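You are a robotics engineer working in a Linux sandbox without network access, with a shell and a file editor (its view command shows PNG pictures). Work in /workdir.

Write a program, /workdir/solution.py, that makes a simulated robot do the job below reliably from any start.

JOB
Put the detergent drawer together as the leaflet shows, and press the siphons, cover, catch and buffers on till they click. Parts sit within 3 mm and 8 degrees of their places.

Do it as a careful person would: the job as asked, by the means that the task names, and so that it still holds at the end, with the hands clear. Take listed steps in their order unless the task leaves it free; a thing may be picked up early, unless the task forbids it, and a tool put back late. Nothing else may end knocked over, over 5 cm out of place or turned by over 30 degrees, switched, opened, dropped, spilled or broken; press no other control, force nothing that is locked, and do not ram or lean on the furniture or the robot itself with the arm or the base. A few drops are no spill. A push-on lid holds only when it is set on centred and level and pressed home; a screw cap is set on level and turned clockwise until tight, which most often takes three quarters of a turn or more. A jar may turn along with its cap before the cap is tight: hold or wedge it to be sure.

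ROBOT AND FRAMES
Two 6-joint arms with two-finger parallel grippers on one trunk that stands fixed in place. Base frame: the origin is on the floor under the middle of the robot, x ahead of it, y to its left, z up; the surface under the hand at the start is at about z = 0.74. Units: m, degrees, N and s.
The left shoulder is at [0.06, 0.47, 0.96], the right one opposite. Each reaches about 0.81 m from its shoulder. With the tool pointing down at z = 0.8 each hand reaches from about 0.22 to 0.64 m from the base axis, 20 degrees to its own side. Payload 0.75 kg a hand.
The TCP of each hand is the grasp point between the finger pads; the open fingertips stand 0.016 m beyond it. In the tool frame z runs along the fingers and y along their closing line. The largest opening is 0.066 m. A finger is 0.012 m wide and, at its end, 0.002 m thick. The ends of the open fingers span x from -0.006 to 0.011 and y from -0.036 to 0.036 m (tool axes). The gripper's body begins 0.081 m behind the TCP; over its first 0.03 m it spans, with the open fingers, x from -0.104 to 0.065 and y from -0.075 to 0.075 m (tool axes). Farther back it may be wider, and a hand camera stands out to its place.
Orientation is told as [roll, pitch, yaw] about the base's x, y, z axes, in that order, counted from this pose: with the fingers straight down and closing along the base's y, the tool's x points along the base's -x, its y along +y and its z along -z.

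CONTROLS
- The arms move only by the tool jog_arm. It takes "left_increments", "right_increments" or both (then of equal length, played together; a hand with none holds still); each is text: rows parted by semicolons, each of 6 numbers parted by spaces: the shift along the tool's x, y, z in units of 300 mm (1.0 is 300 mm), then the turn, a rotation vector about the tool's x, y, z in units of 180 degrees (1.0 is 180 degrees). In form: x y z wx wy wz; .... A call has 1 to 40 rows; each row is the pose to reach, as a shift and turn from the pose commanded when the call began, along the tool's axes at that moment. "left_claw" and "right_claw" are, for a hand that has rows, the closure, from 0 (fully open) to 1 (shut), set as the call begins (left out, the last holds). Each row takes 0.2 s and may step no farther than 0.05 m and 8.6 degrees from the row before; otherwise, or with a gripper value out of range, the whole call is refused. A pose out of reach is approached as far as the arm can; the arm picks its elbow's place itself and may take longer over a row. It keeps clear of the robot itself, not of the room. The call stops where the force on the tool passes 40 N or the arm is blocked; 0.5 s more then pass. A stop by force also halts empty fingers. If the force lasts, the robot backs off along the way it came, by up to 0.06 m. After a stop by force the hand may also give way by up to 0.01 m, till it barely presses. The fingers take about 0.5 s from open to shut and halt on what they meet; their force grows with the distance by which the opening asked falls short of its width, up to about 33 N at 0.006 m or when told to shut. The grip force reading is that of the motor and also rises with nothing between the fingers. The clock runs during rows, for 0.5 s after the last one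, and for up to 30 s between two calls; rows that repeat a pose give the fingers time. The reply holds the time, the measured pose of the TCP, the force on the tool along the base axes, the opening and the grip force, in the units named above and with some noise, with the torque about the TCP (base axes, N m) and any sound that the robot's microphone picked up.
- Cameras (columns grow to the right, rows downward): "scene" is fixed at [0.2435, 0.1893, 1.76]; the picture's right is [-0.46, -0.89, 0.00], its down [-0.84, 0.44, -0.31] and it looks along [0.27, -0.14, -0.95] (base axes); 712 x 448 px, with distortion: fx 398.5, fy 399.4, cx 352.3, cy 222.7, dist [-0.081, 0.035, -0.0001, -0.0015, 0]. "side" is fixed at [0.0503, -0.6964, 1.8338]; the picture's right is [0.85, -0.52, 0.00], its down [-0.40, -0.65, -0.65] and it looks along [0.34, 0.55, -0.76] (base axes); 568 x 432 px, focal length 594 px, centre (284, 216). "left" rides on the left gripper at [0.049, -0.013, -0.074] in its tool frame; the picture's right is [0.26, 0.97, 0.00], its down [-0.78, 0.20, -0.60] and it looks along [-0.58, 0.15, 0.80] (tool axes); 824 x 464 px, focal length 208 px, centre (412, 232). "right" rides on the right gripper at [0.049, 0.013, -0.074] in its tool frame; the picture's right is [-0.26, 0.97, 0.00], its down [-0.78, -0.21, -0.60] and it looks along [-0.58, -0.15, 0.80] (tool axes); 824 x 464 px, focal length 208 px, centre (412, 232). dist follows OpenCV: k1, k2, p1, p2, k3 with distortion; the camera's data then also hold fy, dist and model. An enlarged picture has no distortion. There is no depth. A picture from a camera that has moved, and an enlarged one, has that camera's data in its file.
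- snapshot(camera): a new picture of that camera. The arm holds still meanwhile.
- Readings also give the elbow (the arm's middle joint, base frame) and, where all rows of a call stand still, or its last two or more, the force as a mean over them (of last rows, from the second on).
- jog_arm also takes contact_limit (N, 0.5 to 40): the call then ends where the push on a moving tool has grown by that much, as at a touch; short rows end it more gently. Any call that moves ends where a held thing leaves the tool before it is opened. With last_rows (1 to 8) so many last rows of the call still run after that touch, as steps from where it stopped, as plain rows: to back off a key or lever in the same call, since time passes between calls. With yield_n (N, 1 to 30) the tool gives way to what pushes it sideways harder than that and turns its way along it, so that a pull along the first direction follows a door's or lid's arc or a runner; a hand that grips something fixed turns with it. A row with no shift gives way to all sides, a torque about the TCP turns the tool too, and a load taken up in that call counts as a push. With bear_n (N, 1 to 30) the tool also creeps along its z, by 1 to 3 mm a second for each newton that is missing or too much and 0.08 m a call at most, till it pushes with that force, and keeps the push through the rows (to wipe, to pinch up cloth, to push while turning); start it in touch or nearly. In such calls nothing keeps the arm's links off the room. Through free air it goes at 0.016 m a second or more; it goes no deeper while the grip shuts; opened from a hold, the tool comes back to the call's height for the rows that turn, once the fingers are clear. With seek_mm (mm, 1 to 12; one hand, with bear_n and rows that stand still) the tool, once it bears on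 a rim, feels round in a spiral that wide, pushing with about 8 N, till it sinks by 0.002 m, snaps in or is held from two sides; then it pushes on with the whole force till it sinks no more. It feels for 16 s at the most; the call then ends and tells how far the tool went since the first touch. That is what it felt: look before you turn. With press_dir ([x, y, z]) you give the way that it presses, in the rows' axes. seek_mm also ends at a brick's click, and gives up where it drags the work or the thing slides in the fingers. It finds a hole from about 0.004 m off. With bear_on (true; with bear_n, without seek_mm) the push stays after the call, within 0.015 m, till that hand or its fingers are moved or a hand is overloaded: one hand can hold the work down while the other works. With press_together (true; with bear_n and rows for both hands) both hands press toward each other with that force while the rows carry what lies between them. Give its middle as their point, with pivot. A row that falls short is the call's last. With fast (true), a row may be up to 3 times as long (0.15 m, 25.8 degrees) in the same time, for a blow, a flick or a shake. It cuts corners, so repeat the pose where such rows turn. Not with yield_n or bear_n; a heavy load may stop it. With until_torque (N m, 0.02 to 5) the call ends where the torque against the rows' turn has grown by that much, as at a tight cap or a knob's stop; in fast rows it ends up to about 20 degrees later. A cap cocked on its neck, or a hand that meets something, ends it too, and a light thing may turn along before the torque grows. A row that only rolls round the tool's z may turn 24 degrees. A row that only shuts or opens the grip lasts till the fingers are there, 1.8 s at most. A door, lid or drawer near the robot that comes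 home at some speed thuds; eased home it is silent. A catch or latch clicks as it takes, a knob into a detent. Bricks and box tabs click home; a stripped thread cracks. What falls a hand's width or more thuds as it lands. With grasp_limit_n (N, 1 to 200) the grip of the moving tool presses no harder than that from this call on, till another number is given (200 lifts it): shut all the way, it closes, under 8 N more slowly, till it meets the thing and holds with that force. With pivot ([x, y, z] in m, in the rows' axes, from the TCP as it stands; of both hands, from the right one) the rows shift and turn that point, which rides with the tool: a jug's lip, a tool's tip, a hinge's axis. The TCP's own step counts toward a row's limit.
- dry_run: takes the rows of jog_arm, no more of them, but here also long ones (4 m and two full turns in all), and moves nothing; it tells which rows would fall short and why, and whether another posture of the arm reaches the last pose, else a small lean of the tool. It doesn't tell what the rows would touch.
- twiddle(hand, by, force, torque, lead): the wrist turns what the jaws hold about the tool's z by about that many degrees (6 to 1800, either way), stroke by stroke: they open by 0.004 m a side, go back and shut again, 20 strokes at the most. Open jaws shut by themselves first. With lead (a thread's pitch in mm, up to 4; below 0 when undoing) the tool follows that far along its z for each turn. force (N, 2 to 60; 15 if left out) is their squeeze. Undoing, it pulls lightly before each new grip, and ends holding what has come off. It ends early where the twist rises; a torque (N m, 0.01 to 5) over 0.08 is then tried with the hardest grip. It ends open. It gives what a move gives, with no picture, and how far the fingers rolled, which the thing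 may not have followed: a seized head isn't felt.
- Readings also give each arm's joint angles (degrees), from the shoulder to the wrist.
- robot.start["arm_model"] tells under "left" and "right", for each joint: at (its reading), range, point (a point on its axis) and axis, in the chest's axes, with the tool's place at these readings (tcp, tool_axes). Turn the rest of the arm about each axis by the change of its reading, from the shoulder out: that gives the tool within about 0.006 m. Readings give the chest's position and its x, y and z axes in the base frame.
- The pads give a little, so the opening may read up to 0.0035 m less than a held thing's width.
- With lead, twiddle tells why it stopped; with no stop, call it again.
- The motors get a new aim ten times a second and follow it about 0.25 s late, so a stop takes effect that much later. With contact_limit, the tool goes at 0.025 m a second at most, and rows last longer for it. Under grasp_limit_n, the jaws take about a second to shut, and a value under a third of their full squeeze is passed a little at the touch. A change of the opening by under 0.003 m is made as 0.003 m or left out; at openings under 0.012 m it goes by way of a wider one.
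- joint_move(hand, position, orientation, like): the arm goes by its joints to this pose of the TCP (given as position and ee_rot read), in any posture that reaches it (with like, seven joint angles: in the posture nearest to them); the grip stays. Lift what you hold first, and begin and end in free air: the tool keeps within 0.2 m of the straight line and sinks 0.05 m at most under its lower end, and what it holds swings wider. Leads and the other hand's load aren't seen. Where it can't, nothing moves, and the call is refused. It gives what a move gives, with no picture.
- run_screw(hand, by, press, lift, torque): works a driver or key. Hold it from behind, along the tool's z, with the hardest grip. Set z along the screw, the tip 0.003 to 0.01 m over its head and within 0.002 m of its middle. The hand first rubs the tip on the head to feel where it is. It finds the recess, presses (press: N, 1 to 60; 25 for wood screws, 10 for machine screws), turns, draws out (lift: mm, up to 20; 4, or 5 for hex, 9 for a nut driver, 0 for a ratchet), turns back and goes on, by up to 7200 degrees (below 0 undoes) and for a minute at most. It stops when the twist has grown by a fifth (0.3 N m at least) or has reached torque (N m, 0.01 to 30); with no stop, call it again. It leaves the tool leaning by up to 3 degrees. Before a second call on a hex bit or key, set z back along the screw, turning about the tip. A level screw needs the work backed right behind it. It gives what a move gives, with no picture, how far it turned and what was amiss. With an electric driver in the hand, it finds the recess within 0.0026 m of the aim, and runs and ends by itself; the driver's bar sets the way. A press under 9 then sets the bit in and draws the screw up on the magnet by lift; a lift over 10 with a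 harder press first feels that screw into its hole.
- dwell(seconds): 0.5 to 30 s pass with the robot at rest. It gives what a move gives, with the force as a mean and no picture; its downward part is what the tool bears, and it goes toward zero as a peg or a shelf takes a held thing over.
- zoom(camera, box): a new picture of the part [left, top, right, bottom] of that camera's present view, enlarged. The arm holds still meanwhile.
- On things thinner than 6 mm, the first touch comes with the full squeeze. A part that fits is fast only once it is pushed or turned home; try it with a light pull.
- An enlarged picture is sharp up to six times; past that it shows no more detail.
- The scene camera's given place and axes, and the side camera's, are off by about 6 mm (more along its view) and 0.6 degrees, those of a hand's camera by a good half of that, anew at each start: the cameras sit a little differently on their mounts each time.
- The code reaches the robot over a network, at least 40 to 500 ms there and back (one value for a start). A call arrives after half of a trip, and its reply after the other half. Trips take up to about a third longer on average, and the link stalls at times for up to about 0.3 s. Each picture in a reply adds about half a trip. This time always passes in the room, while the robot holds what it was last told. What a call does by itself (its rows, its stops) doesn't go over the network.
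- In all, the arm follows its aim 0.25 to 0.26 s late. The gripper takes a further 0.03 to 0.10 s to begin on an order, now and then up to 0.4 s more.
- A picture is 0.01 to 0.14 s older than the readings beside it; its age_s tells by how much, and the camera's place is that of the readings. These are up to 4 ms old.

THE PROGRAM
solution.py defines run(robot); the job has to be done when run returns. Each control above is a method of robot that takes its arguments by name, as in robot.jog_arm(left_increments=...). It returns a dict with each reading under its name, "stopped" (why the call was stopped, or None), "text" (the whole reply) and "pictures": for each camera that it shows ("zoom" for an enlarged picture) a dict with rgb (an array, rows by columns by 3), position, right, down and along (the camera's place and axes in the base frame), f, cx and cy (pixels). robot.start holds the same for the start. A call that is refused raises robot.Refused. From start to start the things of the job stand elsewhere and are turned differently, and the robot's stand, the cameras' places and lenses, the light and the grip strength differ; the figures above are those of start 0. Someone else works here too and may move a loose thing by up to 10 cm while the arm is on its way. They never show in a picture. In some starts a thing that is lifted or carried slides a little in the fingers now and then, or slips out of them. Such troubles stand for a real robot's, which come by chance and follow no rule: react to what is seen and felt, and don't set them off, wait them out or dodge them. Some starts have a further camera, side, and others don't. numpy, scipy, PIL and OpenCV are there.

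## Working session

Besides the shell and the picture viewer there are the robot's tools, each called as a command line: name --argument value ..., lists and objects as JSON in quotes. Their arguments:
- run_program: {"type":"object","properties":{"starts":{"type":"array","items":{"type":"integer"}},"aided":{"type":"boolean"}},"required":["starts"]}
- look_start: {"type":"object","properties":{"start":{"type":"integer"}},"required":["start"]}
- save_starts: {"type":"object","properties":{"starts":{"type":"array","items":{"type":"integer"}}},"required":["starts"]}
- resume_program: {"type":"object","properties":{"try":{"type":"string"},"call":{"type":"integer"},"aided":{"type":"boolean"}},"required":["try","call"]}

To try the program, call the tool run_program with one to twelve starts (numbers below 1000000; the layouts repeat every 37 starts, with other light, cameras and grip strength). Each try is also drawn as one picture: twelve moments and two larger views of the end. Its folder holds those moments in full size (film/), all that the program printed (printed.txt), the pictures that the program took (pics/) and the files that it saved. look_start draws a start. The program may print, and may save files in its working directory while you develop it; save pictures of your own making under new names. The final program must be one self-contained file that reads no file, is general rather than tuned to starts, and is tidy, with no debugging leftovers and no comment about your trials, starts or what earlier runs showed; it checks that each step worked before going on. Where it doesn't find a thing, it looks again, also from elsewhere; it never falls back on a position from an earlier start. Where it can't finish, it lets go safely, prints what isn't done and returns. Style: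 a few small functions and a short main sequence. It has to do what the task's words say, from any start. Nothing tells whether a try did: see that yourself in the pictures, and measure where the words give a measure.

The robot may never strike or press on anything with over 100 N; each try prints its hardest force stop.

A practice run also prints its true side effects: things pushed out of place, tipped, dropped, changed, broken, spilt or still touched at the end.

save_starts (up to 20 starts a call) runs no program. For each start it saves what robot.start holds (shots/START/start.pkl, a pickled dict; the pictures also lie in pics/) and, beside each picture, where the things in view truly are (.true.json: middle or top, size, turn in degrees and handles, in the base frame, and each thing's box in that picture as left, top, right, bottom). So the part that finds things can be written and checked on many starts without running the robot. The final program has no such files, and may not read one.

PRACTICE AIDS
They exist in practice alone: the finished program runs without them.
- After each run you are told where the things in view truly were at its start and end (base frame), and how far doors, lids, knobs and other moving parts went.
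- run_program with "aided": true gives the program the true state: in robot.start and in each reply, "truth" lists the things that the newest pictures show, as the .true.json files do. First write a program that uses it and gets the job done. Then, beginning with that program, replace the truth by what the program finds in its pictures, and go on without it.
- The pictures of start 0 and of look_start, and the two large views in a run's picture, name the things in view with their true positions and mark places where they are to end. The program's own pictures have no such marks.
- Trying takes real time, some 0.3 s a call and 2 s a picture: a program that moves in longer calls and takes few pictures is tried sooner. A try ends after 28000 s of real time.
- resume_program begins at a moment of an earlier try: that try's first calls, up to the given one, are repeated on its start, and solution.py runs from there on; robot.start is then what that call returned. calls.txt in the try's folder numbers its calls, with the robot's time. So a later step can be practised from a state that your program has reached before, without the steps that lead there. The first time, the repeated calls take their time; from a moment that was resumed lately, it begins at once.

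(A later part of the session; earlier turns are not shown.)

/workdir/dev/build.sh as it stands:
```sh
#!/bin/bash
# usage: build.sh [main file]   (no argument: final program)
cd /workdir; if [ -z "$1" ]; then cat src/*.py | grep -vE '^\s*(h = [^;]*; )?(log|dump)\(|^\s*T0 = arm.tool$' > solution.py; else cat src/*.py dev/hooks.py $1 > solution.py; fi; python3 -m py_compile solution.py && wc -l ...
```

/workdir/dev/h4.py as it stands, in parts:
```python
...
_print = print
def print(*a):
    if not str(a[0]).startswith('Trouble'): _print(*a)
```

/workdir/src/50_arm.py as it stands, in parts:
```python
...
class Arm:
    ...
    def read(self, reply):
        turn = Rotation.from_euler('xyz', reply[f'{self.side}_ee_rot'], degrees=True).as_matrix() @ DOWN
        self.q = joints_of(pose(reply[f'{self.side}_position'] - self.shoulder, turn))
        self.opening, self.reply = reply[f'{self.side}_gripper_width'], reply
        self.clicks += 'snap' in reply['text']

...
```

```bash
cd /workdir; cat src/90_main* src/80_skills*
```

```text
# ---------------------------------------------------------------- the job

DRAWN = 0.14    # the drawer is drawn this far toward the robot, so that the hands reach into all of it


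class Cell:
    """The robot and what it knows. home is the pose at which the drawer stood at first."""

    def __init__(self, robot):
        self.robot, self.world, self.home = robot, World(), None
        self.scene = Scene(robot, self.world, 'scene', View(robot.start['pictures']['scene']).pose)
        self.arms = left, right = [Arm(robot, side) for side in ('left', 'right')]
        left.other, right.other = right, left


def withdraw(cell):
    """Take both hands away from the work; only a part that is still held well comes along."""
    for arm in cell.arms:
        arm.relax()
        if arm.held is cell.world.drawer:
            let_go(arm, cell.world)
        elif arm.held and not holds(arm):
            arm.held.lose()
            arm.held = None
        if not arm.held:
            arm.open_to(opening_for(arm.opening, 0.007))
        if arm.tool[2, 3] < CLEAR + 0.05:
            lift(arm, step=0.008, free=False)
    rest(cell)


def recover(cell):
    """Withdraw, and find everything anew."""
    withdraw(cell)
    find_drawer(cell)
    if not any(arm.held for arm in cell.arms):
        cell.scene.survey()


def attempt(cell, step, *arguments, tries=10):
    """Do a step; after any trouble look again and go on with it. Tell whether it was done."""
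    for count in range(tries):
        try:
            if count:
                recover(cell)
            step(cell, *arguments)
            return True
        except (Trouble, cell.robot.Refused) as trouble:
            print(f'Trouble: {trouble}.')
            log('TROUBLE', trouble, traceback.format_exc().split('\n')[-4:-3])
    return False


def look_round(cell):
    for arm in cell.arms:
        arm.start()
    cell.scene.level()
    cell.scene.survey()
    cell.home = cell.world.drawer.pose


def put_on(cell, part):
    """Slide the drawer to where the part's seat is in reach (home for the front), and put the part on.

    When that keeps failing, the part is laid down and sought afresh.
    """
    part.tries += 1
    if part.tries % 4 == 0 and not part.done:
        put_away(cell)
        part.lose()
    slide_drawer(cell, shifted(cell.home, -DRAWN * cell.home[:3, 1] * (part is not cell.world.parts[-1])))
    assemble(cell, part)


def finish(cell):
    """Leave the hands empty and clear of the work, and the drawer at home."""
    withdraw(cell)
    put_away(cell)
    if cell.home is not None:
        slide_drawer(cell, cell.home)
    rest(cell)


def run(robot):
    cell = Cell(robot)
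    steps = [(look_round,)] + [(calibrate, arm) for arm in cell.arms] + [(put_on, part) for part in cell.world.parts]
    for step in steps:
        if not attempt(cell, *step):
            break
    attempt(cell, finish, tries=3)
    left_over = [part.name for part in cell.world.parts if not part.done]
    print(f'Not done: {", ".join(left_over)}.' if left_over else 'The drawer is put together.')

# ---------------------------------------------------------------- taking and leaving things

TIP = np.array([[x, 0, 16] for x in (-2, 8)]) * MM


def lift(arm, **how):
    """Raise the hand, with what it holds, clear of everything."""
    points = np.r_[TIP, apply(arm.grip, arm.held.corners)] if arm.held else TIP
    arm.move(raised(arm.tool, points), exact=False, **how)


def rest(cell):
    """Take the arms out of the way. A loaded hand stays low over the table."""
    for arm in cell.arms:
        goal = arm.model.joints(pose((0.36, 0.44 * arm.outward, CLEAR + 0.07), DOWN)) if arm.held else arm.rest
        if abs(arm.q - goal).max() > 5 * DEG:
            travel(arm, cell.world, goal)


def take_hold(cell, thing, plan):
    """Close the fingers on the thing, and check its width between them."""
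    arm, world, thing.pose = plan.arm, cell.world, plan.start
    stand_by(arm.other, world, thing.pose[:3, 3])
    arm.open_to(opening_for(plan.width, 0.012))
    travel(arm, world, arm.model.joints(raised(thing.pose @ plan.grasp, TIP)))
    look_at(arm, world, thing.carrier or thing, spread_of((4, 4, 1.5), (0.5, 0.5, 3)))
    goal = thing.pose @ plan.grasp
    arm.settle(goal @ pose(-0.022 * Z), 2.5 * MM)
    arm.settle(goal, 1.3 * MM)
    arm.open_to(0)
    log('  opening', arm.opening * 1e3, 'of', plan.width * 1e3)
    if not 0.4 * plan.width < arm.opening < plan.width + 2 * MM:
        raise Trouble(f'the fingers did not close on the {thing.name}')
    miss = apply(inv(arm.tool), goal[:3, 3]) * [1, 0, 1]
    arm.held, arm.grasp, arm.grip, arm.width = thing, plan.grasp, pose(miss) @ inv(plan.grasp), plan.width


def pick(cell, part, plan):
    arm = plan.arm
    take_hold(cell, part, plan)
    part.pose, part.carrier, part.fallen = None, arm, False
    arm.move(shifted(arm.tool, 0.018 * Z), step=0.004, free=False)
    lift(arm)


def let_go(arm, world, carrier=None):
    """Open the fingers and lift them straight off."""
    arm.relax()
    world.put(arm.held, arm.tool @ arm.grip)
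    arm.held.carrier, arm.held = carrier, None
    arm.open_to(opening_for(arm.width, 0.007))
    lift(arm, step=0.008)


def set_down(arm, world, T):
    """Stand the held part on the table."""
    part = arm.held
    stand_by(arm.other, world, T[:3, 3])
    travel(arm, world, arm.model.joints(raised(T @ inv(arm.grip), apply(arm.grip, part.corners))))
    look_at_grip(arm, world, CARRIED)
    arm.settle(shifted(T, 0.008 * Z) @ inv(arm.grip), 2 * MM)
    arm.move(shifted(T, -0.004 * Z) @ inv(arm.grip), step=0.004, free=False)
    let_go(arm, world)
    part.pose = T


def free_places(world, part, side, reserved=()):
    """Poses for the part on bare table on this side, those in easiest reach first."""
    relief = Relief(world.others(part) + list(reserved), part.radius + 0.028)
    places = grid((0.33, 0.56), (-0.44, 0.45), 0.02).reshape(-1, 3)
    places = [p for p in places if relief.headroom(np.eye(4), [p]) > -0.001]
    places.sort(key=lambda p: abs(p[0] - 0.42) + 0.5 * abs(p[1] - 0.3 * side))
    yaws = yaw_of(world.drawer.pose @ part.seat) + np.radians([0, 90, 45, -45][:4 if part.turns else 1])
    return [pose(p, about_z(yaw)) for p in places[:12:3] for yaw in yaws]


def put_away(cell):
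    """Lay whatever the hands hold on a free spot of the table, however they hold it."""
    for arm in filter(lambda arm: arm.held, cell.arms):
        part, spots = arm.held, free_places(cell.world, arm.held, arm.outward)
        if not spots:
            raise Trouble(f'there is no room to lay the {part.name} down')
        points = np.r_[TIP, apply(arm.grip, part.corners)]
        tool = pose(spots[0][:3, 3], DOWN)
        tool = shifted(tool, (TABLE - apply(tool, points)[:, 2].min()) * Z)
        travel(arm, cell.world, arm.model.joints(raised(tool, points)))
        arm.move(tool, step=0.006, free=False)
        let_go(arm, cell.world)
        part.lose()


def clear_way(cell, goal):
    """Set aside the parts that stand where the drawer is to slide."""
    world, drawer = cell.world, cell.world.drawer
    lane = [([box((-150, 150), (-90, 90), (0, 50), WHITE)], shifted(goal, (drawer.pose - goal)[:3, 3] * k)) for k in (0, 0.5, 1)]
    relief = Relief(lane, 8 * MM)
    for part in world.parts:
        if part.pose is not None and part.carrier is None and relief.headroom(part.pose, part.corners) < -0.01:
            places = free_places(world, part, np.sign(part.pose[1, 3] - goal[1, 3]), lane)
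            plan = next(filter(None, (plan_move(cell.arms, world, part, part.pose, T) for T in places)), None)
            if plan is None:
                raise Trouble(f'there is no room to set the {part.name} aside')
            pick(cell, part, plan)
            set_down(plan.arm, world, plan.end)


def arrived(drawer, goal):
    miss = gap(drawer.pose, goal)
    return np.linalg.norm(miss[:2]) < 0.02 and abs(miss[5]) < 12 * DEG


def slide_drawer(cell, goal):
    """Unless the drawer is at the goal, take it by its near wall and slide it there."""
    world, drawer = cell.world, cell.world.drawer
    if arrived(drawer, goal):
        return
    put_away(cell)
    clear_way(cell, goal)
    plan = plan_move(cell.arms, world, drawer, drawer.pose, goal)
    if plan is None:
        raise Trouble('the drawer cannot be reached')
    take_hold(cell, drawer, plan)
    arm, end = plan.arm, shifted(goal @ plan.grasp, 0.003 * Z)
    arm.move(pose([*arm.tool[:2, 3], end[2, 3]], arm.tool[:3, :3]), free=False)
    arm.move(end, step=0.008, free=False)
    arm.move(shifted(arm.tool, -0.005 * Z), free=False)
    let_go(arm, world)
    rest(cell)
    find_drawer(cell)
    if not arrived(drawer, goal):
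        raise Trouble('the drawer did not come along')


# ---------------------------------------------------------------- seating the parts

SHIFTS = np.array([(0, 0), (0, 0), (0, 0), (1.3, 0), (-1.3, 0), (0, 1.3), (0, -1.3), (2.5, 0), (-2.5, 0)]) * MM


def heights(arm, world, seat):
    """How high the corners of the held part's underside are above its seat in the drawer."""
    corners = arm.held.corners
    return apply(inv(world.drawer.pose @ seat) @ arm.tool @ arm.grip, corners[corners[:, 2] == 0])[:, 2]


def enter(arm, world, seat):
    """Bring the held part over its seat in the drawer, and tap it down till it is in its guides."""
    drawer, part = world.drawer, arm.held

    def tool_at(height, shift=(0, 0, 0)):
        return shifted(drawer.pose @ shifted(seat, height * Z) @ inv(arm.grip), shift)

    stand_by(arm.other, world, drawer.pose[:3, 3])
    travel(arm, world, arm.model.joints(raised(tool_at(0), apply(arm.grip, part.corners))))
    look_at(arm, world, drawer, spread_of((4, 4, 2), (0.7, 0.7, 1.5)), arm.view())
    look_at_grip(arm, world, CARRIED)
    for ahead, across in SHIFTS:
        arm.move(tool_at(part.entry + 0.011), free=False)
        look_at_work(arm, world, HOVERING)
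        forward = unit((arm.tool @ arm.mount)[:3, 2] * [1, 1, 0])
        shift = ahead * forward + across * np.cross(Z, forward)
        arm.settle(tool_at(part.entry + 0.005, shift), 1.5 * MM, arm.grip[:3, 3], tries=2)
        arm.move(tool_at(part.entry - 0.007, shift), step=0.007, free=False)
        log('  tap', part.name, gap(inv(drawer.pose @ seat) @ arm.tool @ arm.grip, pose(part.entry * Z)) * [1e3, 1e3, 1e3, 57, 57, 57])
        if heights(arm, world, seat).mean() < part.entry - 0.003:
            look_at_work(arm, world, HOVERING)
            h = heights(arm, world, seat) - part.entry; log('  ends', h.min() * 1e3, h.max() * 1e3)
            if heights(arm, world, seat).max() < part.entry - 0.0025:
                return
    raise Trouble(f'the {part.name} does not go into its guides')


def lower(arm, world, seat, height):
    """Lower the part in its guides, in steps and kept level, to this height over its seat or till it sticks."""
    start = heights(arm, world, seat).mean()
    for level in np.linspace(start, height, int(abs(start - height) / 0.013) + 2)[1:]:
        place = apply(inv(world.drawer.pose @ seat) @ arm.tool, arm.grip[:3, 3])
        arm.move(world.drawer.pose @ seat @ pose([*place[:2], level]) @ inv(arm.grip), step=0.006, free=False)
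        if arm.held.radius > 0.06:
            look_at_work(arm, world, GUIDED)
        h = heights(arm, world, seat); log('  lowered', level * 1e3, h.min() * 1e3, h.max() * 1e3, place * 1e3)
        if heights(arm, world, seat).max() > max(level, 0) + 0.007:
            return


def push_home(arm, world, point):
    """Push ever harder with this point of the tool, till a click is heard."""
    T0 = arm.tool
    for force in range(6, 43, 4):
        if not arm.clicks:
            arm.push(point, -force * world.drawer.pose[:3, 2])
            log('  push', force, arm.clicks, arm.reply[arm.side + '_force'], gap(arm.tool, T0) * [1e3, 1e3, 1e3, 57, 57, 57])
    arm.relax()


def press(cell, part):
    """Press on the part's top with the shut fingertips, till it clicks."""
    world = cell.world
    above = world.drawer.pose @ shifted(part.seat, part.early * Z)
    plan = plan_move(cell.arms, world, part, above, above)
    if plan is None:
        raise Trouble(f'the {part.name} cannot be reached')
    arm, plan.arm.clicks = plan.arm, 0
    stand_by(arm.other, world, part.pose[:3, 3])
    travel(arm, world, arm.model.joints(raised(plan.start @ plan.grasp, TIP)))
    arm.open_to(0)
    look_at(arm, world, world.drawer, spread_of((3, 3, 2), (0.6, 0.6, 1)), arm.view())
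    tip = TIP[apply(arm.tool, TIP)[:, 2].argmin()] if arm.tool[2, 2] > -0.98 else TIP.mean(0)
    touch = shifted(arm.tool, apply(part.pose, part.top) - apply(arm.tool, tip))
    arm.settle(shifted(touch, 0.012 * Z), 1.5 * MM, tip)
    try:
        arm.move(shifted(touch, -0.002 * Z), step=0.005, free=False)
        push_home(arm, world, tip)
    finally:
        part.done = arm.clicks > 0
    log('  pressed', gap(arm.tool, touch)[:3] * 1e3)
    lift(arm)
    if not part.done:
        part.lose()
        raise Trouble(f'the {part.name} does not click')
    part.pose = world.drawer.pose @ part.seat


def install(arm, world, seat):
    """Put the held part into the drawer at this seat. One that sticks well inside its guides slides home when let go."""
    part, drawer, arm.clicks = arm.held, world.drawer, 0
    try:
        enter(arm, world, seat)
        lower(arm, world, seat, part.early or -0.002)
        if part.clicks and not part.early:
            push_home(arm, world, arm.grip[:3, 3])
        elif not part.early:
            arm.push(arm.grip[:3, 3], -4 * drawer.pose[:3, 2])
        if not arm.clicks:
            look_at_work(arm, world, GUIDED)
            h = heights(arm, world, seat); log('  final', part.name, h.min() * 1e3, h.max() * 1e3); log('  rel', gap(inv(drawer.pose @ seat) @ arm.tool @ arm.grip, np.eye(4)) * [1e3, 1e3, 1e3, 57, 57, 57])
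            if heights(arm, world, seat).max() > max(part.entry - 0.012, 0.004):
                raise Trouble(f'the {part.name} does not go down')
    except Trouble:
        if not arm.clicks:
            raise
    part.done = part.clicks and arm.clicks > 0
    try:
        let_go(arm, world, drawer)
    finally:
        part.pose = drawer.pose @ seat
    if not part.done:
        inspect(arm, world, part, seat)


def destinations(cell, part, side):
    """Where the part may go next, and whether that is in the drawer: its seat, or places on the way there."""
    world = cell.world
    seat = world.drawer.pose @ part.seat
    yield seat, True
    slots = [(world.drawer.pose @ twin.seat, True) for twin in world.parts
             if twin is not part and twin.grips == part.grips and twin.base and twin.carrier is not world.drawer]
    for T, inside in slots if part.base else [(T, False) for T in free_places(world, part, side)]:
        if plan_move(cell.arms, world, part, T, seat, part.early):
            yield T, inside


def fetch(cell, part):
    """Pick the part up with the grasp that gets it farthest."""
    for T, inside in destinations(cell, part, np.sign(part.pose[1, 3])):
        plan = plan_move(cell.arms, cell.world, part, part.pose, T, part.early * inside)
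        if plan:
            log('PLAN', part.name.replace(' ', '_'), plan.arm.side, 'cost %.1f' % plan.cost, 'lean %.0f' % np.degrees(np.arcsin(plan.grasp[2, 0])), plan.grasp[:3, 3] * 1e3, plan.width, inside)
            return pick(cell, part, plan)
    plan = plan_pinch(cell, part, {arm: seating_grasps(arm, cell.world, part) for arm in cell.arms})
    if plan is None:
        raise Trouble(f'the {part.name} cannot be reached')
    log('PLAN', part.name.replace(' ', '_'), plan.arm.side, 'cost %.1f' % plan.cost, 'pinch P', plan.grasp[:3, 2], plan.grasp[:3, 3] * 1e3, plan.width)
    return pick(cell, part, plan)


def deliver(cell, arm):
    """Put the held part where its present grip gets it farthest."""
    world, part = cell.world, arm.held
    for T, inside in destinations(cell, part, arm.outward):
        end = plan_end(arm, world, part, T, part.early * inside)
        if end is not None:
            return install(arm, world, inv(world.drawer.pose) @ end) if inside else set_down(arm, world, end)
    look_at_grip(arm, world, CARRIED)
    plan = plan_handover(arm, part, inv(arm.grip), arm.width, {a: seating_grasps(a, world, part) for a in cell.arms})
    if plan is None:
        raise Trouble(f'there is no place for the {part.name}')
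    log('HAND', arm.side, plan[1][:3, 2], plan[1][:3, 3] * 1e3, plan[2], plan[0][:3, 3])
    return hand_over(arm, world, *plan)


def assemble(cell, part):
    """Get the part into its place, by way of another place if need be, and press it home if it is one that clicks."""
    world = cell.world
    for _ in range(8):
        if part.done:
            return
        if part.carrier in cell.arms:
            deliver(cell, part.carrier)
        elif part.pose is None:
            find(cell, part)
        else:
            sideways, height = misplacement(part, part.pose, world.drawer.pose @ part.seat)
            if sideways > 3.5 * MM or height > (part.entry - 3 * MM if part.clicks else 3 * MM):
                fetch(cell, part)
                continue
            part.carrier = world.drawer
            if part.clicks:
                press(cell, part)
            else:
                part.done = True
    raise Trouble(f'the {part.name} cannot be brought to its place')
```

```bash
cd /workdir; python3 - <<'E'
s=open('dev/h4.py').read()
s=s.replace("def print(*a):\n    if not str(a[0]).startswith('Trouble'): _print(*a)","def print(*a, **k):\n    if not str(a[0]).startswith('Trouble'): _print(*a, **k)")
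open('dev/h4.py','w').write(s)
E
cat dev/hooks.py; dev/build.sh dev/h4.py; cat src/77_finding.py src/85_handover.py src/75_looking.py
```

```text
# ======== DEV HOOKS
import time, pickle, sys, traceback
np.set_printoptions(precision=2, suppress=True, linewidth=200)
_N = [0]; LOG = open('log.txt', 'w'); _T0 = time.time(); _R = [None]
def log(*a): print('%4.0f' % (time.time() - _T0), *a, file=LOG, flush=True)
def overlay(view, solids, T, others, veil):
    im = np.ascontiguousarray(view.rgb.astype(np.uint8)[:, :, ::-1])
    e = Edges(view, solids, T, list(others), list(veil), 4, 4)
    if e.count:
        for p, tt in zip(e.pixels, e.matches(T, 1.0)[1]):
            cv2.circle(im, (int(p[0] * 16), int(p[1] * 16)), 14, (0, 200, 0) if tt > 0.3 else (0, 0, 255), -1, cv2.LINE_AA, 4)
    return im
_init = Fit.__init__
def _fit(self, views, solids, guess, spread, others=(), veil=(), **kw):
    t = time.time(); _init(self, views, solids, guess, spread, others, veil, **kw); _N[0] += 1
    f = sys._getframe(1)
    while f.f_code.co_name.startswith(('<', '_')): f = f.f_back
    th = f.f_locals.get('thing') or f.f_locals.get('part'); g = gap(self.pose, guess)
    log('  fit', _N[0], f.f_code.co_name, th.name if th else '', 's%.2f n%d' % (self.score, self.count), (g[:3] * 1e3).round(1), (g[3:] / DEG).round(1), '%.1fs' % (time.time() - t))
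    for k, v in enumerate(views): cv2.imwrite('f%03d_%d.jpg' % (_N[0], k), overlay(v, solids, self.pose, others, veil), [1, 85])
    g = f
    while g.f_code.co_name in ('fit_part', 'locate', 'measure', 'look_at'): g = g.f_back
    if f.f_code.co_name != 'measure' or self.score > 0.3:
        pickle.dump(dict(n=_N[0], where=f.f_code.co_name, caller=g.f_code.co_name, name=th.name if th else '', views=[_view(v) for v in views], solids=_solids(solids), guess=guess, spread=spread,
            others=[(_solids(a), T) for a, T in others], veil=[(_solids(a), T) for a, T in veil], kw=kw, pose=self.pose, score=self.score), _FITS); _FITS.flush()
_FITS = open('fits.pkl', 'wb'); _V = [0]; _S = {}
def _view(v):
    if not hasattr(v, 'number'):
        _V[0] += 1; v.number = _V[0]; pickle.dump(('view', v.number, cv2.imencode('.jpg', v.rgb.astype(np.uint8), [1, 97, cv2.IMWRITE_JPEG_SAMPLING_FACTOR, 0x111111])[1]), _FITS)
    return v.number, v.f, v.centre, v.pose
def _solids(L):
    out = []
    for a in L:
        key = a.corners.tobytes() + a.colour.tobytes()
        if key not in _S: _S[key] = len(_S); pickle.dump(('solid', _S[key], a.corners, a.colour, a.sharp), _FITS)
        out.append(_S[key])
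    return out
Fit.__init__ = _fit
_follow = Arm.follow
def _fol(self, path, free=True):
    _follow(self, path, free); g = gap(self.tool, self.model.tool(path[-1]))
    log('   move', self.side[0], len(path), 'q', np.degrees(path[-1]).round(), 'err', (g[:3] * 1e3).round(1), 'dq', np.degrees(self.q - path[-1]), '' if free else 'F %s' % self.reply[self.side + '_force'])
Arm.follow = _fol
_learn = learn
def learn(arm, sightings):
    t = time.time(); n = _learn(arm, sightings); S = [s for s in sightings if s is not None]
    r = np.array([gap(seen @ inv(arm.mount), arm.model.tool(q)) for q, seen, w in S]).reshape(-1, 6)
    log('  learn', n, len(S), 'mm', np.linalg.norm(r[:, :3], axis=1) * 1e3, 'deg', np.linalg.norm(r[:, 3:], axis=1) / DEG, 'off', arm.model.offsets / DEG, '%.1fs' % (time.time() - t))
    return n
class Proxy:
    """Counts calls; keeps the first start for resumed runs."""
    def __init__(self, robot, start=None): self.robot = robot; self.start = start or robot.start; self.Refused = robot.Refused; self.n = 0
    def __getattr__(self, k):
        if k.startswith('__'): raise AttributeError(k)
        def call(**kw):
            self.n += 1; r = getattr(self.robot, k)(**kw)
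            if r.get('stopped'): log('STOPPED', r['stopped'])
            extra = [l for l in r['text'].split('\n') if l and 'joints allow' not in l and not l.startswith(('left_', 'right_', 'time_s', 'chest'))]
            if extra and k == 'jog_arm': log('TEXT', extra)
            return r
        return call
def checkpoint(name, cell, **extra):
    nm = lambda c: getattr(c, 'name', None)
    st = dict(n=cell.robot.n, start=cell.robot.start, things={t.name: (t.pose, getattr(t, 'done', None), nm(t.carrier)) for t in cell.world.things}, eye=cell.scene.eye, extra=extra,
              arms=[{k: v for k, v in a.__dict__.items() if k not in ('robot', 'model', 'held', 'other')} | {'errors': a.model.errors} for a in cell.arms])
    pickle.dump(st, open('cp_%s.pkl' % name.replace(' ', '_'), 'wb')); log('CHECKPOINT', name, 'call', cell.robot.n)
def restore(path, real):
    st = pickle.load(open(path, 'rb')); robot = Proxy(real, st['start']); robot.n = st['n']; cell = Cell(robot); cell.scene.eye = st['eye']
    by = {t.name: t for t in cell.world.things}
    for t in cell.world.things: t.pose, t.done, c = st['things'][t.name]; t.carrier = by.get(c)
    for a, d in zip(cell.arms, st['arms']): e = d.pop('errors'); a.__dict__.update(d); a.model = Kinematics(a.shoulder, e)
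    return cell, st['extra']
_D = [0]
def dump(cell, part, evidence, places):
    _D[0] += 1
    pickle.dump(dict(part=part.name, things={t.name: t.pose for t in cell.world.things}, places=places,
        views=[(e.view.rgb.astype(np.uint8), e.view.f, e.view.centre, e.view.pose, e.tools) for e in evidence]), open('dump%d.pkl' % _D[0], 'wb'))
_ev = Evidence.__init__
def _evi(self, view, cell, part):
    _ev(self, view, cell, part); self.tools = [(a.tool, a.opening) for a in cell.arms]
    if _D[0] >= 0 and view.pose[2, 3] > 1.5 and view.f < 700:
        pickle.dump(dict(part=part.name, things={t.name: t.pose for t in cell.world.things}, views=[(view.rgb.astype(np.uint8), view.f, view.centre, view.pose, self.tools)]), open('over%d.pkl' % (_D[0] + 1), 'wb'))
Evidence.__init__ = _evi
def drop(cell, part, rng, place=None):
    """Test only: let the part fall from the air."""
    fetch(cell, part); arm = part.carrier; world = cell.world
    T = pose([*place, CLEAR + rng.uniform(0, 0.03)], rot(rng.normal(size=3) * [0.25, 0.25, 0.5]) @ (arm.tool @ arm.grip)[:3, :3])
    T = shifted(T, (CLEAR - min(apply(T, part.corners)[:, 2].min(), CLEAR)) * Z)
    stand_by(arm.other, world, T[:3, 3])
    travel(arm, world, np.clip(arm.model.joints(T @ inv(arm.grip)), LIMITS[0], LIMITS[1]))
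    arm.open_to(WIDEST); arm.held = part.carrier = part.pose = None
    log('DROP', part.name, place)
2076 solution.py

# ---------------------------------------------------------------- finding a part that may lie anywhere and anyhow

TABLETOP = [box(*np.divide(AREA, MM), (700, TABLE / MM), GREY)], np.eye(4)


def misfit(seen, colour, darkest):
    """How unlike the colour, in any shade down to the darkest, the seen tones are: from 0 to 1."""
    gloss = (0, 25, 50) if np.ptp(colour) > 100 else (0,)
    samples = tones([np.multiply(colour, shade) + g for shade in np.geomspace(darkest, 1.15, 10) for g in gloss])
    return np.minimum(cKDTree(samples).query(seen)[0] / 0.16, 1) ** 2


def surface(part, count):
    """Points spread evenly over the part's outside, with their normals and the numbers of their solids."""
    hulls = [ConvexHull(solid.corners) for solid in part.solids]
    faces = np.concatenate([hull.points[hull.simplices] for hull in hulls])
    areas = np.linalg.norm(np.cross(faces[:, 1] - faces[:, 0], faces[:, 2] - faces[:, 0]), axis=1)
    chosen = np.searchsorted(np.cumsum(areas) / areas.sum(), (np.arange(count) + 0.5) / count)
    points = np.einsum('nk,nkd->nd', RANDOM.dirichlet(np.ones(3), count), faces[chosen])
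    normals = np.concatenate([hull.equations[:, :3] for hull in hulls])[chosen]
    owners = np.repeat(np.arange(len(hulls)), [len(hull.simplices) for hull in hulls])[chosen]
    outside = np.min([solid.distance(points + 0.00002 * normals) for solid in part.solids], axis=0) > 0
    return points[outside], normals[outside], owners[outside]


class Evidence:
    """Where in a view the colours of a part fit better (up to 1) or worse than those of the things known to be there."""
    STEP = 2

    def __init__(self, view, cell, part):
        self.view, self.eye, world = view, view.pose[:3, 3], cell.world
        self.veil = [(world.leaflet.solids, world.leaflet.pose)] + [pair for arm in cell.arms for pair in sum(arm.hand(), [])]
        pixels = np.stack(np.meshgrid(*(np.arange(0, size, self.STEP) for size in view.size)), -1)
        shape, rays, rgb = pixels.shape[:2], view.rays(pixels).reshape(-1, 3), np.maximum(view.colours(pixels), 1)
        depth, plain, _ = cast(world.others(part) + [TABLETOP], self.eye, rays)
        clear = (cast(self.veil, self.eye, rays)[0] > depth + 0.001).reshape(shape)
        self.depth, plain = maximum_filter(depth.reshape(shape), 3), plain.reshape(rgb.shape)
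        ratios = (rgb / plain)[clear & (plain.min(-1) > 130)]
        light = np.median(ratios / ratios.mean(1, keepdims=True), axis=0) * np.quantile(ratios.mean(1), 0.7)
        seen, odd = tones(rgb / light), np.ones(shape)
        for colour in np.unique(plain.reshape(-1, 3), axis=0):
            near = maximum_filter((plain == colour).all(-1), 5)
            odd[near] = np.minimum(odd[near], misfit(seen[near], colour, min(80 / colour.max(), 0.55)))
        known = minimum_filter(clear, 7)
        self.maps = np.array([[gaussian_filter(known * (odd - misfit(seen, solid.colour, darkest) - 0.05), 1)
                               for darkest in (0.35, 0.7 if solid.colour.min() > 200 else 0.35)] for solid in part.solids])

    def patches(self):
        """Rays through the patches that speak most for the part."""
        labels, count = label(self.maps[0, 0] > 0.2)
        sums = sum_labels(self.maps[0, 0], labels, range(1, count + 1))
        return [self.view.rays(np.argwhere(labels == k + 1)[:, ::-1] * self.STEP) for k in np.argsort(-sums)[:2] if sums[k] > 4]

    def weigh(self, points, normals, owners):
        """The evidence for each set of surface points."""
        ways = self.eye - points
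        distance = np.linalg.norm(ways, axis=-1)
        pixels = self.view.project(points)
        j, i = np.clip(np.rint(pixels / self.STEP).astype(int), 0, np.array(self.depth.shape[::-1]) - 1).transpose(2, 0, 1)
        shown = self.view.inside(pixels) & (distance < self.depth[i, j] + 0.003)
        facing_share = np.maximum((ways * normals).sum(-1) / distance, 0)
        return 4 * (shown * facing_share * self.maps[owners, 1 * (normals[..., 2] > 0.7), i, j]).mean(-1)


def likely_poses(part, evidence, relief, places):
    """Poses of the part near the places, flat on each of its sides and leaning, with how well they fit the evidence."""
    centre, (points, normals, owners) = (part.corners.min(0) + part.corners.max(0)) / 2, surface(part, 250)

    def merit(centres, turns):
        matrices = turns.as_matrix().transpose(0, 2, 1)
        placed = centres[:, None] + (points - centre) @ matrices
        gaps = relief.gaps(placed)
        return (np.mean([e.weigh(placed, normals @ matrices, owners) for e in evidence], axis=0)
                - (gaps < -0.002).mean(1) - 10 * np.maximum(gaps.min(1) - 0.002, 0))

    def climb(centres, turns, leaning):
        merits = merit(centres, turns)
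        for count, step in zip(np.geomspace(len(merits), 20, 40 + 70 * leaning).astype(int), np.geomspace(0.35, 0.02, 40 + 70 * leaning)):
            keep = np.argsort(-merits)[:count]
            centres, turns, merits = centres[keep], turns[keep], merits[keep]
            steps = RANDOM.normal(size=(count, 6)) * step * RANDOM.uniform(0.2, 1.5, (count, 1)) * [1, 1, 0.3, leaning, leaning, 1]
            trial = centres + steps[:, :3] * np.clip(part.radius, 0.02, 0.06), Rotation.from_rotvec(steps[:, 3:]) * turns
            tried = merit(*trial)
            better = tried > merits
            centres[better], turns[better], merits[better] = trial[0][better], trial[1][better], tried[better]
        return [pose(centres[k], turns[k].as_matrix()) for k in np.argsort(-merits)]

    found = []
    for side in (0 * X, np.pi * X, np.pi / 2 * X, -np.pi / 2 * X, np.pi / 2 * Y, -np.pi / 2 * Y, None):
        leaning, count = side is None, 1200 if side is None else 400
        turns = Rotation.random(count, RANDOM) if leaning else (
            Rotation.from_rotvec(np.outer(RANDOM.uniform(0, 2 * np.pi, count), Z)) * Rotation.from_rotvec(side))
        centres = RANDOM.choice(places, count) - turns.apply(RANDOM.choice(points, count) - centre)
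        if not leaning:
            centres[:, 2] -= relief.gaps(centres) + ((part.corners - centre) @ rot(side)[2]).min()
        bests = climb(centres, turns, leaning)[:8 if leaning else 1]
        for best, flip in itertools.product(bests, (0 * X, X, Y, Z)):
            T = best @ pose(rotation=rot(np.pi * flip)) @ pose(-centre)
            if all(max(misplacement(part, T, other)) > 0.006 for _, other in found):
                found.append((merit(best[None, :3, 3], Rotation.from_matrix([T[:3, :3]]))[0], T))
    return sorted(found, key=lambda pair: -pair[0])[:16]


def look_from_sides(cell, part, target, reach, headings=(0, 50, 95)):
    """Evidence of the part within reach of the target, from the camera of the nearer hand at several places."""
    arm, evidence = min(cell.arms, key=lambda arm: np.linalg.norm(arm.shoulder - target)), []
    arm.open_to(WIDEST)
    for heading in np.radians(headings):
        way = (target - 0.06 * about_z(-arm.outward * heading) @ X - arm.shoulder) * [1, 1, 0]
        way = unit(way) * np.clip(np.linalg.norm(way), 0.22, 0.54)
        travel(arm, cell.world, facing(arm, np.r_[(arm.shoulder + way)[:2], TABLE + 0.15], target))
        corners = target + reach * np.array(list(itertools.product(SIDES, SIDES, (-0.3, 0.5))))
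        evidence.append(Evidence(arm.view(corners, 5), cell, part))
    travel(arm, cell.world, arm.rest)
    return evidence


def judge(world, part, evidence, T):
    """Fit the part's edges near T; give that pose, and the numbers of edge points found and sought, view by view."""
    others, veil = world.others(part), [pair for e in evidence for pair in e.veil]
    T = Fit([e.view for e in evidence], part.solids, T, spread_of([1.5] * 3, [3] * 3), others, veil, spacing=4).pose
    fits = [Fit([e.view], part.solids, T, spread_of([1] * 3, [1.5] * 3), others, e.veil, spacing=4) for e in evidence]
    return T, sum(fit.count for fit in fits), sum(fit.count / (fit.score + 1e-9) for fit in fits)


def best_pose(world, part, evidence, places):
    """The pose near the places that accounts best for the colours and the edges seen, or None if none does."""
    seat = world.drawer.pose @ part.seat
    trials = [pair for pair in likely_poses(part, evidence, Relief(world.others(part), 0), places) if pair[0] > 0.03]
    if np.linalg.norm(places - seat[:3, 3], axis=1).min() < 0.02:
        trials.append((trials[0][0] if trials else 0, seat))
    share = 0.2 if np.ptp(part.solids[0].colour) > 100 else 0.4
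    judged = [(merit + (found - 0.4 * sought) / 100, T) for merit, guess in trials
              for T, found, sought in [judge(world, part, evidence, guess)] if found > max(share * sought, 20)]
    log('  poses', len(trials), [(round(float(m), 2), T[2, 2].round(1).item()) for m, T in sorted(judged, key=lambda p: -p[0])[:5]])
    return max(judged, key=lambda pair: pair[0], default=(0, None))[1]


def suspects(cell, part):
    """Sets of points where the part may be: under patches of its colour that the scene camera or a hand sees, or at its seat."""
    def under(overview):
        for patch in overview.patches():
            rays = RANDOM.choice(patch, 1500)
            yield overview.eye + rays * (TABLE + RANDOM.uniform(0, 0.07, (len(rays), 1)) - overview.eye[2]) / rays[:, 2:]

    yield from under(Evidence(cell.scene.view([(x, y, TABLE) for x in (0.28, 0.82) for y in STRIPS[0]]), cell, part))
    yield apply(cell.world.drawer.pose @ part.seat, surface(part, 1500)[0])
    for y in (0, -0.3, 0.3):
        for overview in look_from_sides(cell, part, np.array([0.48, y, TABLE]), 0.25, (0, 95)):
            yield from under(overview)


def find(cell, part):
    """Find the part, however it lies, by looking closely at each place where it may be."""
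    reach = 0.035 + 1.5 * part.radius
    rest(cell)
    for places in suspects(cell, part):
        target = np.r_[places.mean(0)[:2], TABLE + 0.02]
        evidence = look_from_sides(cell, part, target, reach)
        evidence.append(Evidence(cell.scene.view(target + reach * np.array(list(itertools.product(SIDES, SIDES, [0])))), cell, part))
        dump(cell, part, evidence, places)
        part.pose = best_pose(cell.world, part, evidence, places)
        if part.pose is not None:
            return
    raise Trouble(f'the {part.name} is not to be seen')

# ---------------------------------------------------------------- turning a part over, from hand to hand

@functools.lru_cache
def pinches(part):
    """Poses of the tool across the part's body from all sides, each with the width between the fingers and a cost."""
    body = part.solids[0]
    low, high = body.corners.min(0), body.corners.max(0)
    found = []
    for axis in np.nonzero(high - low < 0.061)[0]:
        width, sizes = (high - low)[axis], np.where(np.arange(3) == axis, 0, high - low)
        stations = [c + np.linspace(-1, 1, min(int(s / 0.012) | 1, 7)) * (s / 2 - 0.005) * (s > 0.024) for c, s in zip(body.centre, sizes)]
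        if not part.turns:
            stations[2] = np.linspace(0.005, high[2] - 0.005, 5)
        overhang, closed = min(0.006, np.sort(sizes)[1] / 2 + 0.0015), hand_points(width + 0.002)[::3]
        for point, angle, flip in itertools.product(itertools.product(*stations), np.radians(range(0, 360, 15)), SIDES):
            across = flip * np.eye(3)[axis]
            along = rot(angle * across) @ np.roll(across, 1)
            turn = np.c_[np.cross(across, along), across, along]
            grasp = pose(point + overhang * along - turn @ TIP.mean(0), turn)
            shallow = body.distance(np.array([point]) - 0.016 * along)[0] > 0
            if shallow and clearance(apply(grasp, closed), [(part.solids, np.eye(4))]) > 0:
                found.append((grasp, width, 3 + np.linalg.norm(point - body.centre) / 0.03))
    return found


def takeovers(grasp, width, choices):
    """Those of the choices that keep clear of a hand at this grasp, while the one comes and the other goes."""
    holder = [(fingers(opening) + knuckles(opening) + PALM, grasp @ pose(-back * Z))
              for opening, back in ((width, 0), (opening_for(width, 0.007), 0), (opening_for(width, 0.007), 0.02))]
    for choice in choices:
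        points = np.concatenate([hand_points(opening)[k::4] - back * Z for k, (opening, back) in enumerate(
            ((choice[1], 0), (opening_for(choice[1], 0.01), 0), (opening_for(choice[1], 0.01), 0.02)))])
        room = clearance(apply(choice[0], points), holder)
        if room > 0.0015:
            yield (*choice[:2], choice[2] + 0.01 / room)


def meeting(arm, grasp, other_grasp):
    """A pose of a part in the air that both arms reach easily at their grasps, or None."""
    best, least = None, np.inf
    hands = (arm, grasp), (arm.other, other_grasp)
    for turn in Rotation.random(3000, RANDOM).as_matrix():
        T = pose(RANDOM.uniform((0.36, -0.15, 0.88), (0.56, 0.15, 0.96)), turn) @ pose(-(grasp + other_grasp)[:3, 3] / 2)
        ways = [(T @ g)[:3, 2] * [1, -a.outward, -1] for a, g in hands]
        if np.min(ways) > -0.25 and min(apply(T @ g, BODY)[:, 2].min() for _, g in hands) > CLEAR + 0.02:
            joints = np.array([a.model.joints(T @ g @ pose(-back * Z), 1) for back in (0, 0.08) for a, g in hands])
            cost = sum(map(awkwardness, joints)) + 20 * T[2, 3] if reaches(joints, -1) and abs(joints[:, 0]).max() < 80 * DEG else np.inf
            if cost < least:
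                best, least = T, cost
    return best


def seating_grasps(arm, world, part):
    """The grasps with which the arm can put the part into its seat."""
    seat = world.drawer.pose @ part.seat
    relief = relief_with(world, part, shifted(seat, part.early * Z))
    costed = [(grasp, width, cost + easiest(arm, relief, alike(part, seat), grasp, opening_for(width, 0.007), part.early)[0])
              for grasp, width, cost in grasps(part)]
    turned = [(T @ grasp, width, cost) for grasp, width, cost in costed if cost < np.inf for T in alike(part, np.eye(4))[::1 if part.turns else 6]]
    return sorted(turned, key=lambda choice: choice[2])


def plan_handover(arm, part, grasp, width, seating, passes=2):
    """The pose of the part and the other hand's grasp and width for a handover that leads to the seat, or None.

    seating holds each arm's seating grasps; within so many passes the part has to come to one of them.
    """
    direct = sorted(takeovers(grasp, width, seating[arm.other]), key=lambda choice: choice[2])[:8]
    back = (choice for choice in takeovers(grasp, width, RANDOM.permutation(np.array(pinches(part), object))[:200])
            if plan_handover(arm.other, part, *choice[:2], seating, 1))
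    for other_grasp, other_width, _ in itertools.chain(direct, back if passes > 1 else ()):
        T = meeting(arm, grasp, other_grasp)
        if T is not None:
            return T, other_grasp, other_width
    return None


def hand_over(arm, world, T, grasp, width):
    """Hold the part out at T; the other hand takes it with this grasp, and the first one lets go."""
    taker, part = arm.other, arm.held
    travel(taker, world, taker.rest)
    travel(arm, world, arm.model.joints(T @ inv(arm.grip)))
    look_at_grip(arm, world, CARRIED)
    taker.open_to(WIDEST)
    travel(taker, world, taker.model.joints(arm.tool @ arm.grip @ grasp @ pose(-0.08 * Z)))
    offer = Thing(part.name, part.solids + [Solid(apply(inv(arm.grip), s.corners) / MM, BLACK, False) for s in fingers(arm.opening)])
    offer.pose = arm.tool @ arm.grip
    for back, shift in ((0.04, 5), (0.015, 2)):
        exact, rough = taker.hand()
        fit = Fit([taker.view(around(part, offer.pose, 0.025))], offer.solids, offer.pose, spread_of([shift] * 3, [0.7] * 3),
                  world.others() + exact, rough + arm.hand()[1], spacing=4)
        if fit.score < 0.3:
            raise Trouble(f'the {taker.side} hand does not see the {part.name}')
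        offer.pose = fit.pose
        if back < 0.02:
            taker.open_to(opening_for(width, 0.01))
        taker.settle(offer.pose @ grasp @ pose(-back * Z), 2 * MM)
    taker.settle(offer.pose @ grasp, 1.2 * MM)
    taker.open_to(0)
    log('  opening', taker.opening * 1e3, 'of', width * 1e3)
    if not 0.4 * width < taker.opening < width + 2 * MM:
        raise Trouble(f'the fingers did not close on the {part.name}')
    taker.held, taker.grasp, taker.grip, taker.width = part, grasp, inv(grasp), width
    arm.held, part.carrier = None, taker
    arm.open_to(opening_for(arm.width, 0.007))
    arm.move(arm.tool @ pose(-0.08 * Z), step=0.008, free=False, exact=False)
    travel(arm, world, arm.rest)


def plan_pinch(cell, part, seating):
    """The easiest way to take the part by its body, however it lies, so that it can be handed on to its seat; or None."""
    relief, plans = Relief(cell.world.others(part), MM), []
    for arm, (grasp, width, cost) in itertools.product(cell.arms, pinches(part)):
        for T in alike(part, part.pose)[:1 if part.turns else None]:
            lean = np.arccos(-(T @ grasp)[2, 2]) / DEG
            if lean < 50:
                taking, _ = easiest(arm, relief, [T], grasp, opening_for(width, 0.012), 0.004)
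                plans.append(Plan(cost + lean / 10 + taking, arm, grasp, width, T, None))
    plans = sorted((plan for plan in plans if plan.cost < np.inf), key=lambda plan: plan.cost)[:12]
    return next((plan for passes in (1, 2) for plan in plans
                 if plan_handover(plan.arm, part, plan.grasp, plan.width, seating, passes)), None)

# ---------------------------------------------------------------- measuring with the hands' cameras

CARRIED, HOVERING, GUIDED = ((3, 3), (6, 8)), ((1, 1.5), (5, 7)), ((1, 2),)
NUDGED = spread_of((2, 2, 0.7), (0.15, 0.15, 0.7))


def look_at(arm, world, thing, spread, view=None):
    """Measure the pose of a thing near the hand."""
    view = view or arm.view(around(thing, thing.pose, 0.02))
    exact, rough = arm.hand()
    for narrowing in (1, 0.5):
        fit = Fit([view], thing.solids, thing.pose, spread * narrowing, world.others(thing) + exact + arm.load(), rough, spacing=4)
        world.put(thing, fit.pose)
    if fit.score < 0.4 or fit.count < 12:
        raise Trouble(f'the {thing.name} is not where it was')


def stand_by(watcher, world, work):
    """Bring the idle arm to its post, from where it sees the drawer; to its rest if the work is too near that post."""
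    target = world.drawer.pose[:3, 3]
    post = target + [-0.17, 0.33 * watcher.outward, 0.21]
    clear = np.linalg.norm((post - work)[:2]) > 0.26
    goal = facing(watcher, post, target, lean=5) if clear else watcher.rest
    if abs(watcher.q - goal).max() > 5 * DEG:
        travel(watcher, world, goal)
        watcher.open_to(WIDEST)
    watcher.watching = clear


def watch(watcher, world):
    """Views of the drawer by the arm at its post (one or none), with the camera's pose taken from the drawer itself."""
    drawer, worker = world.drawer, watcher.other
    if not watcher.watching:
        return []
    corners = around(drawer, drawer.pose, 0.01)
    view = watcher.view(np.r_[corners, corners + 0.055 * Z], 6)
    veil = sum(watcher.hand() + worker.hand(), worker.load())
    located = [locate(view, drawer.solids, drawer.pose, *freedom, world.others(drawer), veil) for freedom in ((5, 1), (2, 0.4))]
    return [view] if located[-1] is not None else []


def fit_part(arm, world, part, T, spreads):
    """The best fit of the part near T, as both hands see it. A wider spread has to be clearly better to be believed."""
    views = [arm.view(around(part, T, 0.012), 6)] + watch(arm.other, world)
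    exact, rough = arm.hand()
    fits = [Fit(views, part.solids, T, spread, world.others(part) + exact, sum(arm.other.hand(), rough), spacing=4)
            for spread in spreads]
    return max(fits, key=lambda fit: fit.score - 0.06 * fits.index(fit))


def holds(arm):
    return arm.held is not None and arm.opening > 0.4 * arm.width


def clamped(arm):
    """The grip as the pads allow it: shifted from the grasp only along them, and turned only about the closing line."""
    change = arm.grip @ arm.grasp
    turn = about_y(rotvec(change[:3, :3])[1])
    return pose(apply(change, PINCH) * [1, 0, 1] - turn @ PINCH, turn) @ inv(arm.grasp)


def look_at_grip(arm, world, slides):
    """Measure how the held part sits between the fingers. slides are the (mm, degrees) that it may have moved there."""
    part, tool = arm.held, arm.tool
    if not holds(arm):
        raise Trouble(f'the {part.name} has slipped out')
    T = tool @ clamped(arm)
    about_pinch = np.kron(np.eye(2), tool[:3, :3])
    about_pinch[:3, 3:] = np.cross(tool[:3, :3].T, T[:3, 3] - apply(tool, PINCH)).T
    fit = fit_part(arm, world, part, T, [about_pinch @ spread_of((shift, 0.5, shift), (0.4, turn, 1)) for shift, turn in slides])
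    if fit.score < 0.18:
        raise Trouble(f'the {part.name} is not in the fingers as it should be')
    arm.grip = inv(tool) @ fit.pose


def look_at_work(arm, world, slides):
    """Measure both the drawer and the part that the hand holds over it or in it."""
    look_at(arm, world, world.drawer, NUDGED, arm.view())
    look_at_grip(arm, world, slides)


def misplacement(part, T, seat):
    """How far the part at T is from the seat at worst: sideways, and in height."""
    marks = part.corners if part.turns else np.array([0 * Z, part.top])
    miss = min((abs(apply(inv(S) @ T, marks) - marks).max(0) for S in alike(part, seat)), key=np.linalg.norm)
    return np.hypot(*miss[:2]), miss[2]


def inspect(arm, world, part, seat):
    """Measure where a part has come to rest that was just left at this seat. If it clicks, the click will tell in doubt."""
    look_at(arm, world, world.drawer, NUDGED, arm.view())
    T = world.drawer.pose @ seat
    fit = fit_part(arm, world, part, T, [spread_of((0.5, 0.5, 1), (0.5, 0.5, 0.5)), spread_of((2, 2, 7), (2, 2, 2))])
    log('  inspect', part.name, 's%.2f n%d' % (fit.score, fit.count), np.array(misplacement(part, fit.pose, T)) * 1e3)
    seen = fit.score > 0.25
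    part.pose = fit.pose if seen and max(misplacement(part, fit.pose, T)) > 2.5 * MM else T
    if not seen and not part.clicks:
        part.lose()
        raise Trouble(f'the {part.name} is not seen where it was left')
```

run_program --starts '[47]'

```text
start 47: the program ran to its end; ended at 2983 s after 1322 calls; force stops 0; side effects: none; picture: runs/039_start47/film.png
truly, at the start (base frame, m): long divider middle [0.552, 0.18, 0.768], turned -1.0 degrees; long divider middle [0.551, 0.132, 0.768], turned -1.0 degrees; liquid gate middle [0.677, -0.305, 0.776], turned -107.0 degrees; prewash baffle middle [0.723, -0.319, 0.776], turned -107.0 degrees; powder sieve middle [0.695, -0.413, 0.771], turned -104.0 degrees; drawer front middle [0.637, 0.258, 0.77], turned -106.0 degrees; blue siphon middle [0.596, -0.307, 0.76], turned -113.0 degrees; pink siphon middle [0.556, -0.305, 0.76], turned -102.0 degrees; softener cover middle [0.621, -0.434, 0.749], turned -82.0 degrees; rubber buffer middle [0.393, -0.213, 0.748], turned -86.0 degrees; rubber buffer middle [0.414, -0.289, 0.748], turned -65.0 degrees; release catch middle [0.38, -0.346, 0.749], turned -114.0 degrees; detergent drawer middle [0.55, -0.082, 0.773], turned -90.0 degrees; divider holder middle [0.552, 0.158, 0.748], turned -91.0 degrees; gate holder middle [0.7, -0.312, 0.748], turned -107.0 degrees
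truly, at the end (base frame, m): long divider middle [0.524, -0.078, 0.77], turned -91.0 degrees; long divider middle [0.568, -0.08, 0.77], turned 89.0 degrees; liquid gate middle [0.501, -0.098, 0.778], turned 180.0 degrees; prewash baffle middle [0.591, -0.061, 0.778], turned -1.0 degrees; powder sieve middle [0.589, -0.153, 0.778], turned -91.0 degrees; drawer front middle [0.548, 0.054, 0.778], turned -91.0 degrees; blue siphon middle [0.544, -0.163, 0.768], turned -125.0 degrees; pink siphon middle [0.547, -0.017, 0.768], turned -152.0 degrees; softener cover middle [0.545, -0.145, 0.802], turned -91.0 degrees; rubber buffer middle [0.238, -0.348, 0.749], turned -58.0 degrees; rubber buffer middle [0.423, 0.295, 0.748], turned 149.0 degrees; release catch middle [0.543, -0.207, 0.788], turned 90.0 degrees
[ WARN:0@601.040] global loadsave.cpp:1063 imwrite_ Unsupported depth image for selected encoder is fallbacked to CV_8U.
real 4145 ['green gate+', 'pink siphon+', 'sieve+', 'far buffer FAILED', 'near buffer FAILED', 'catch+']
```

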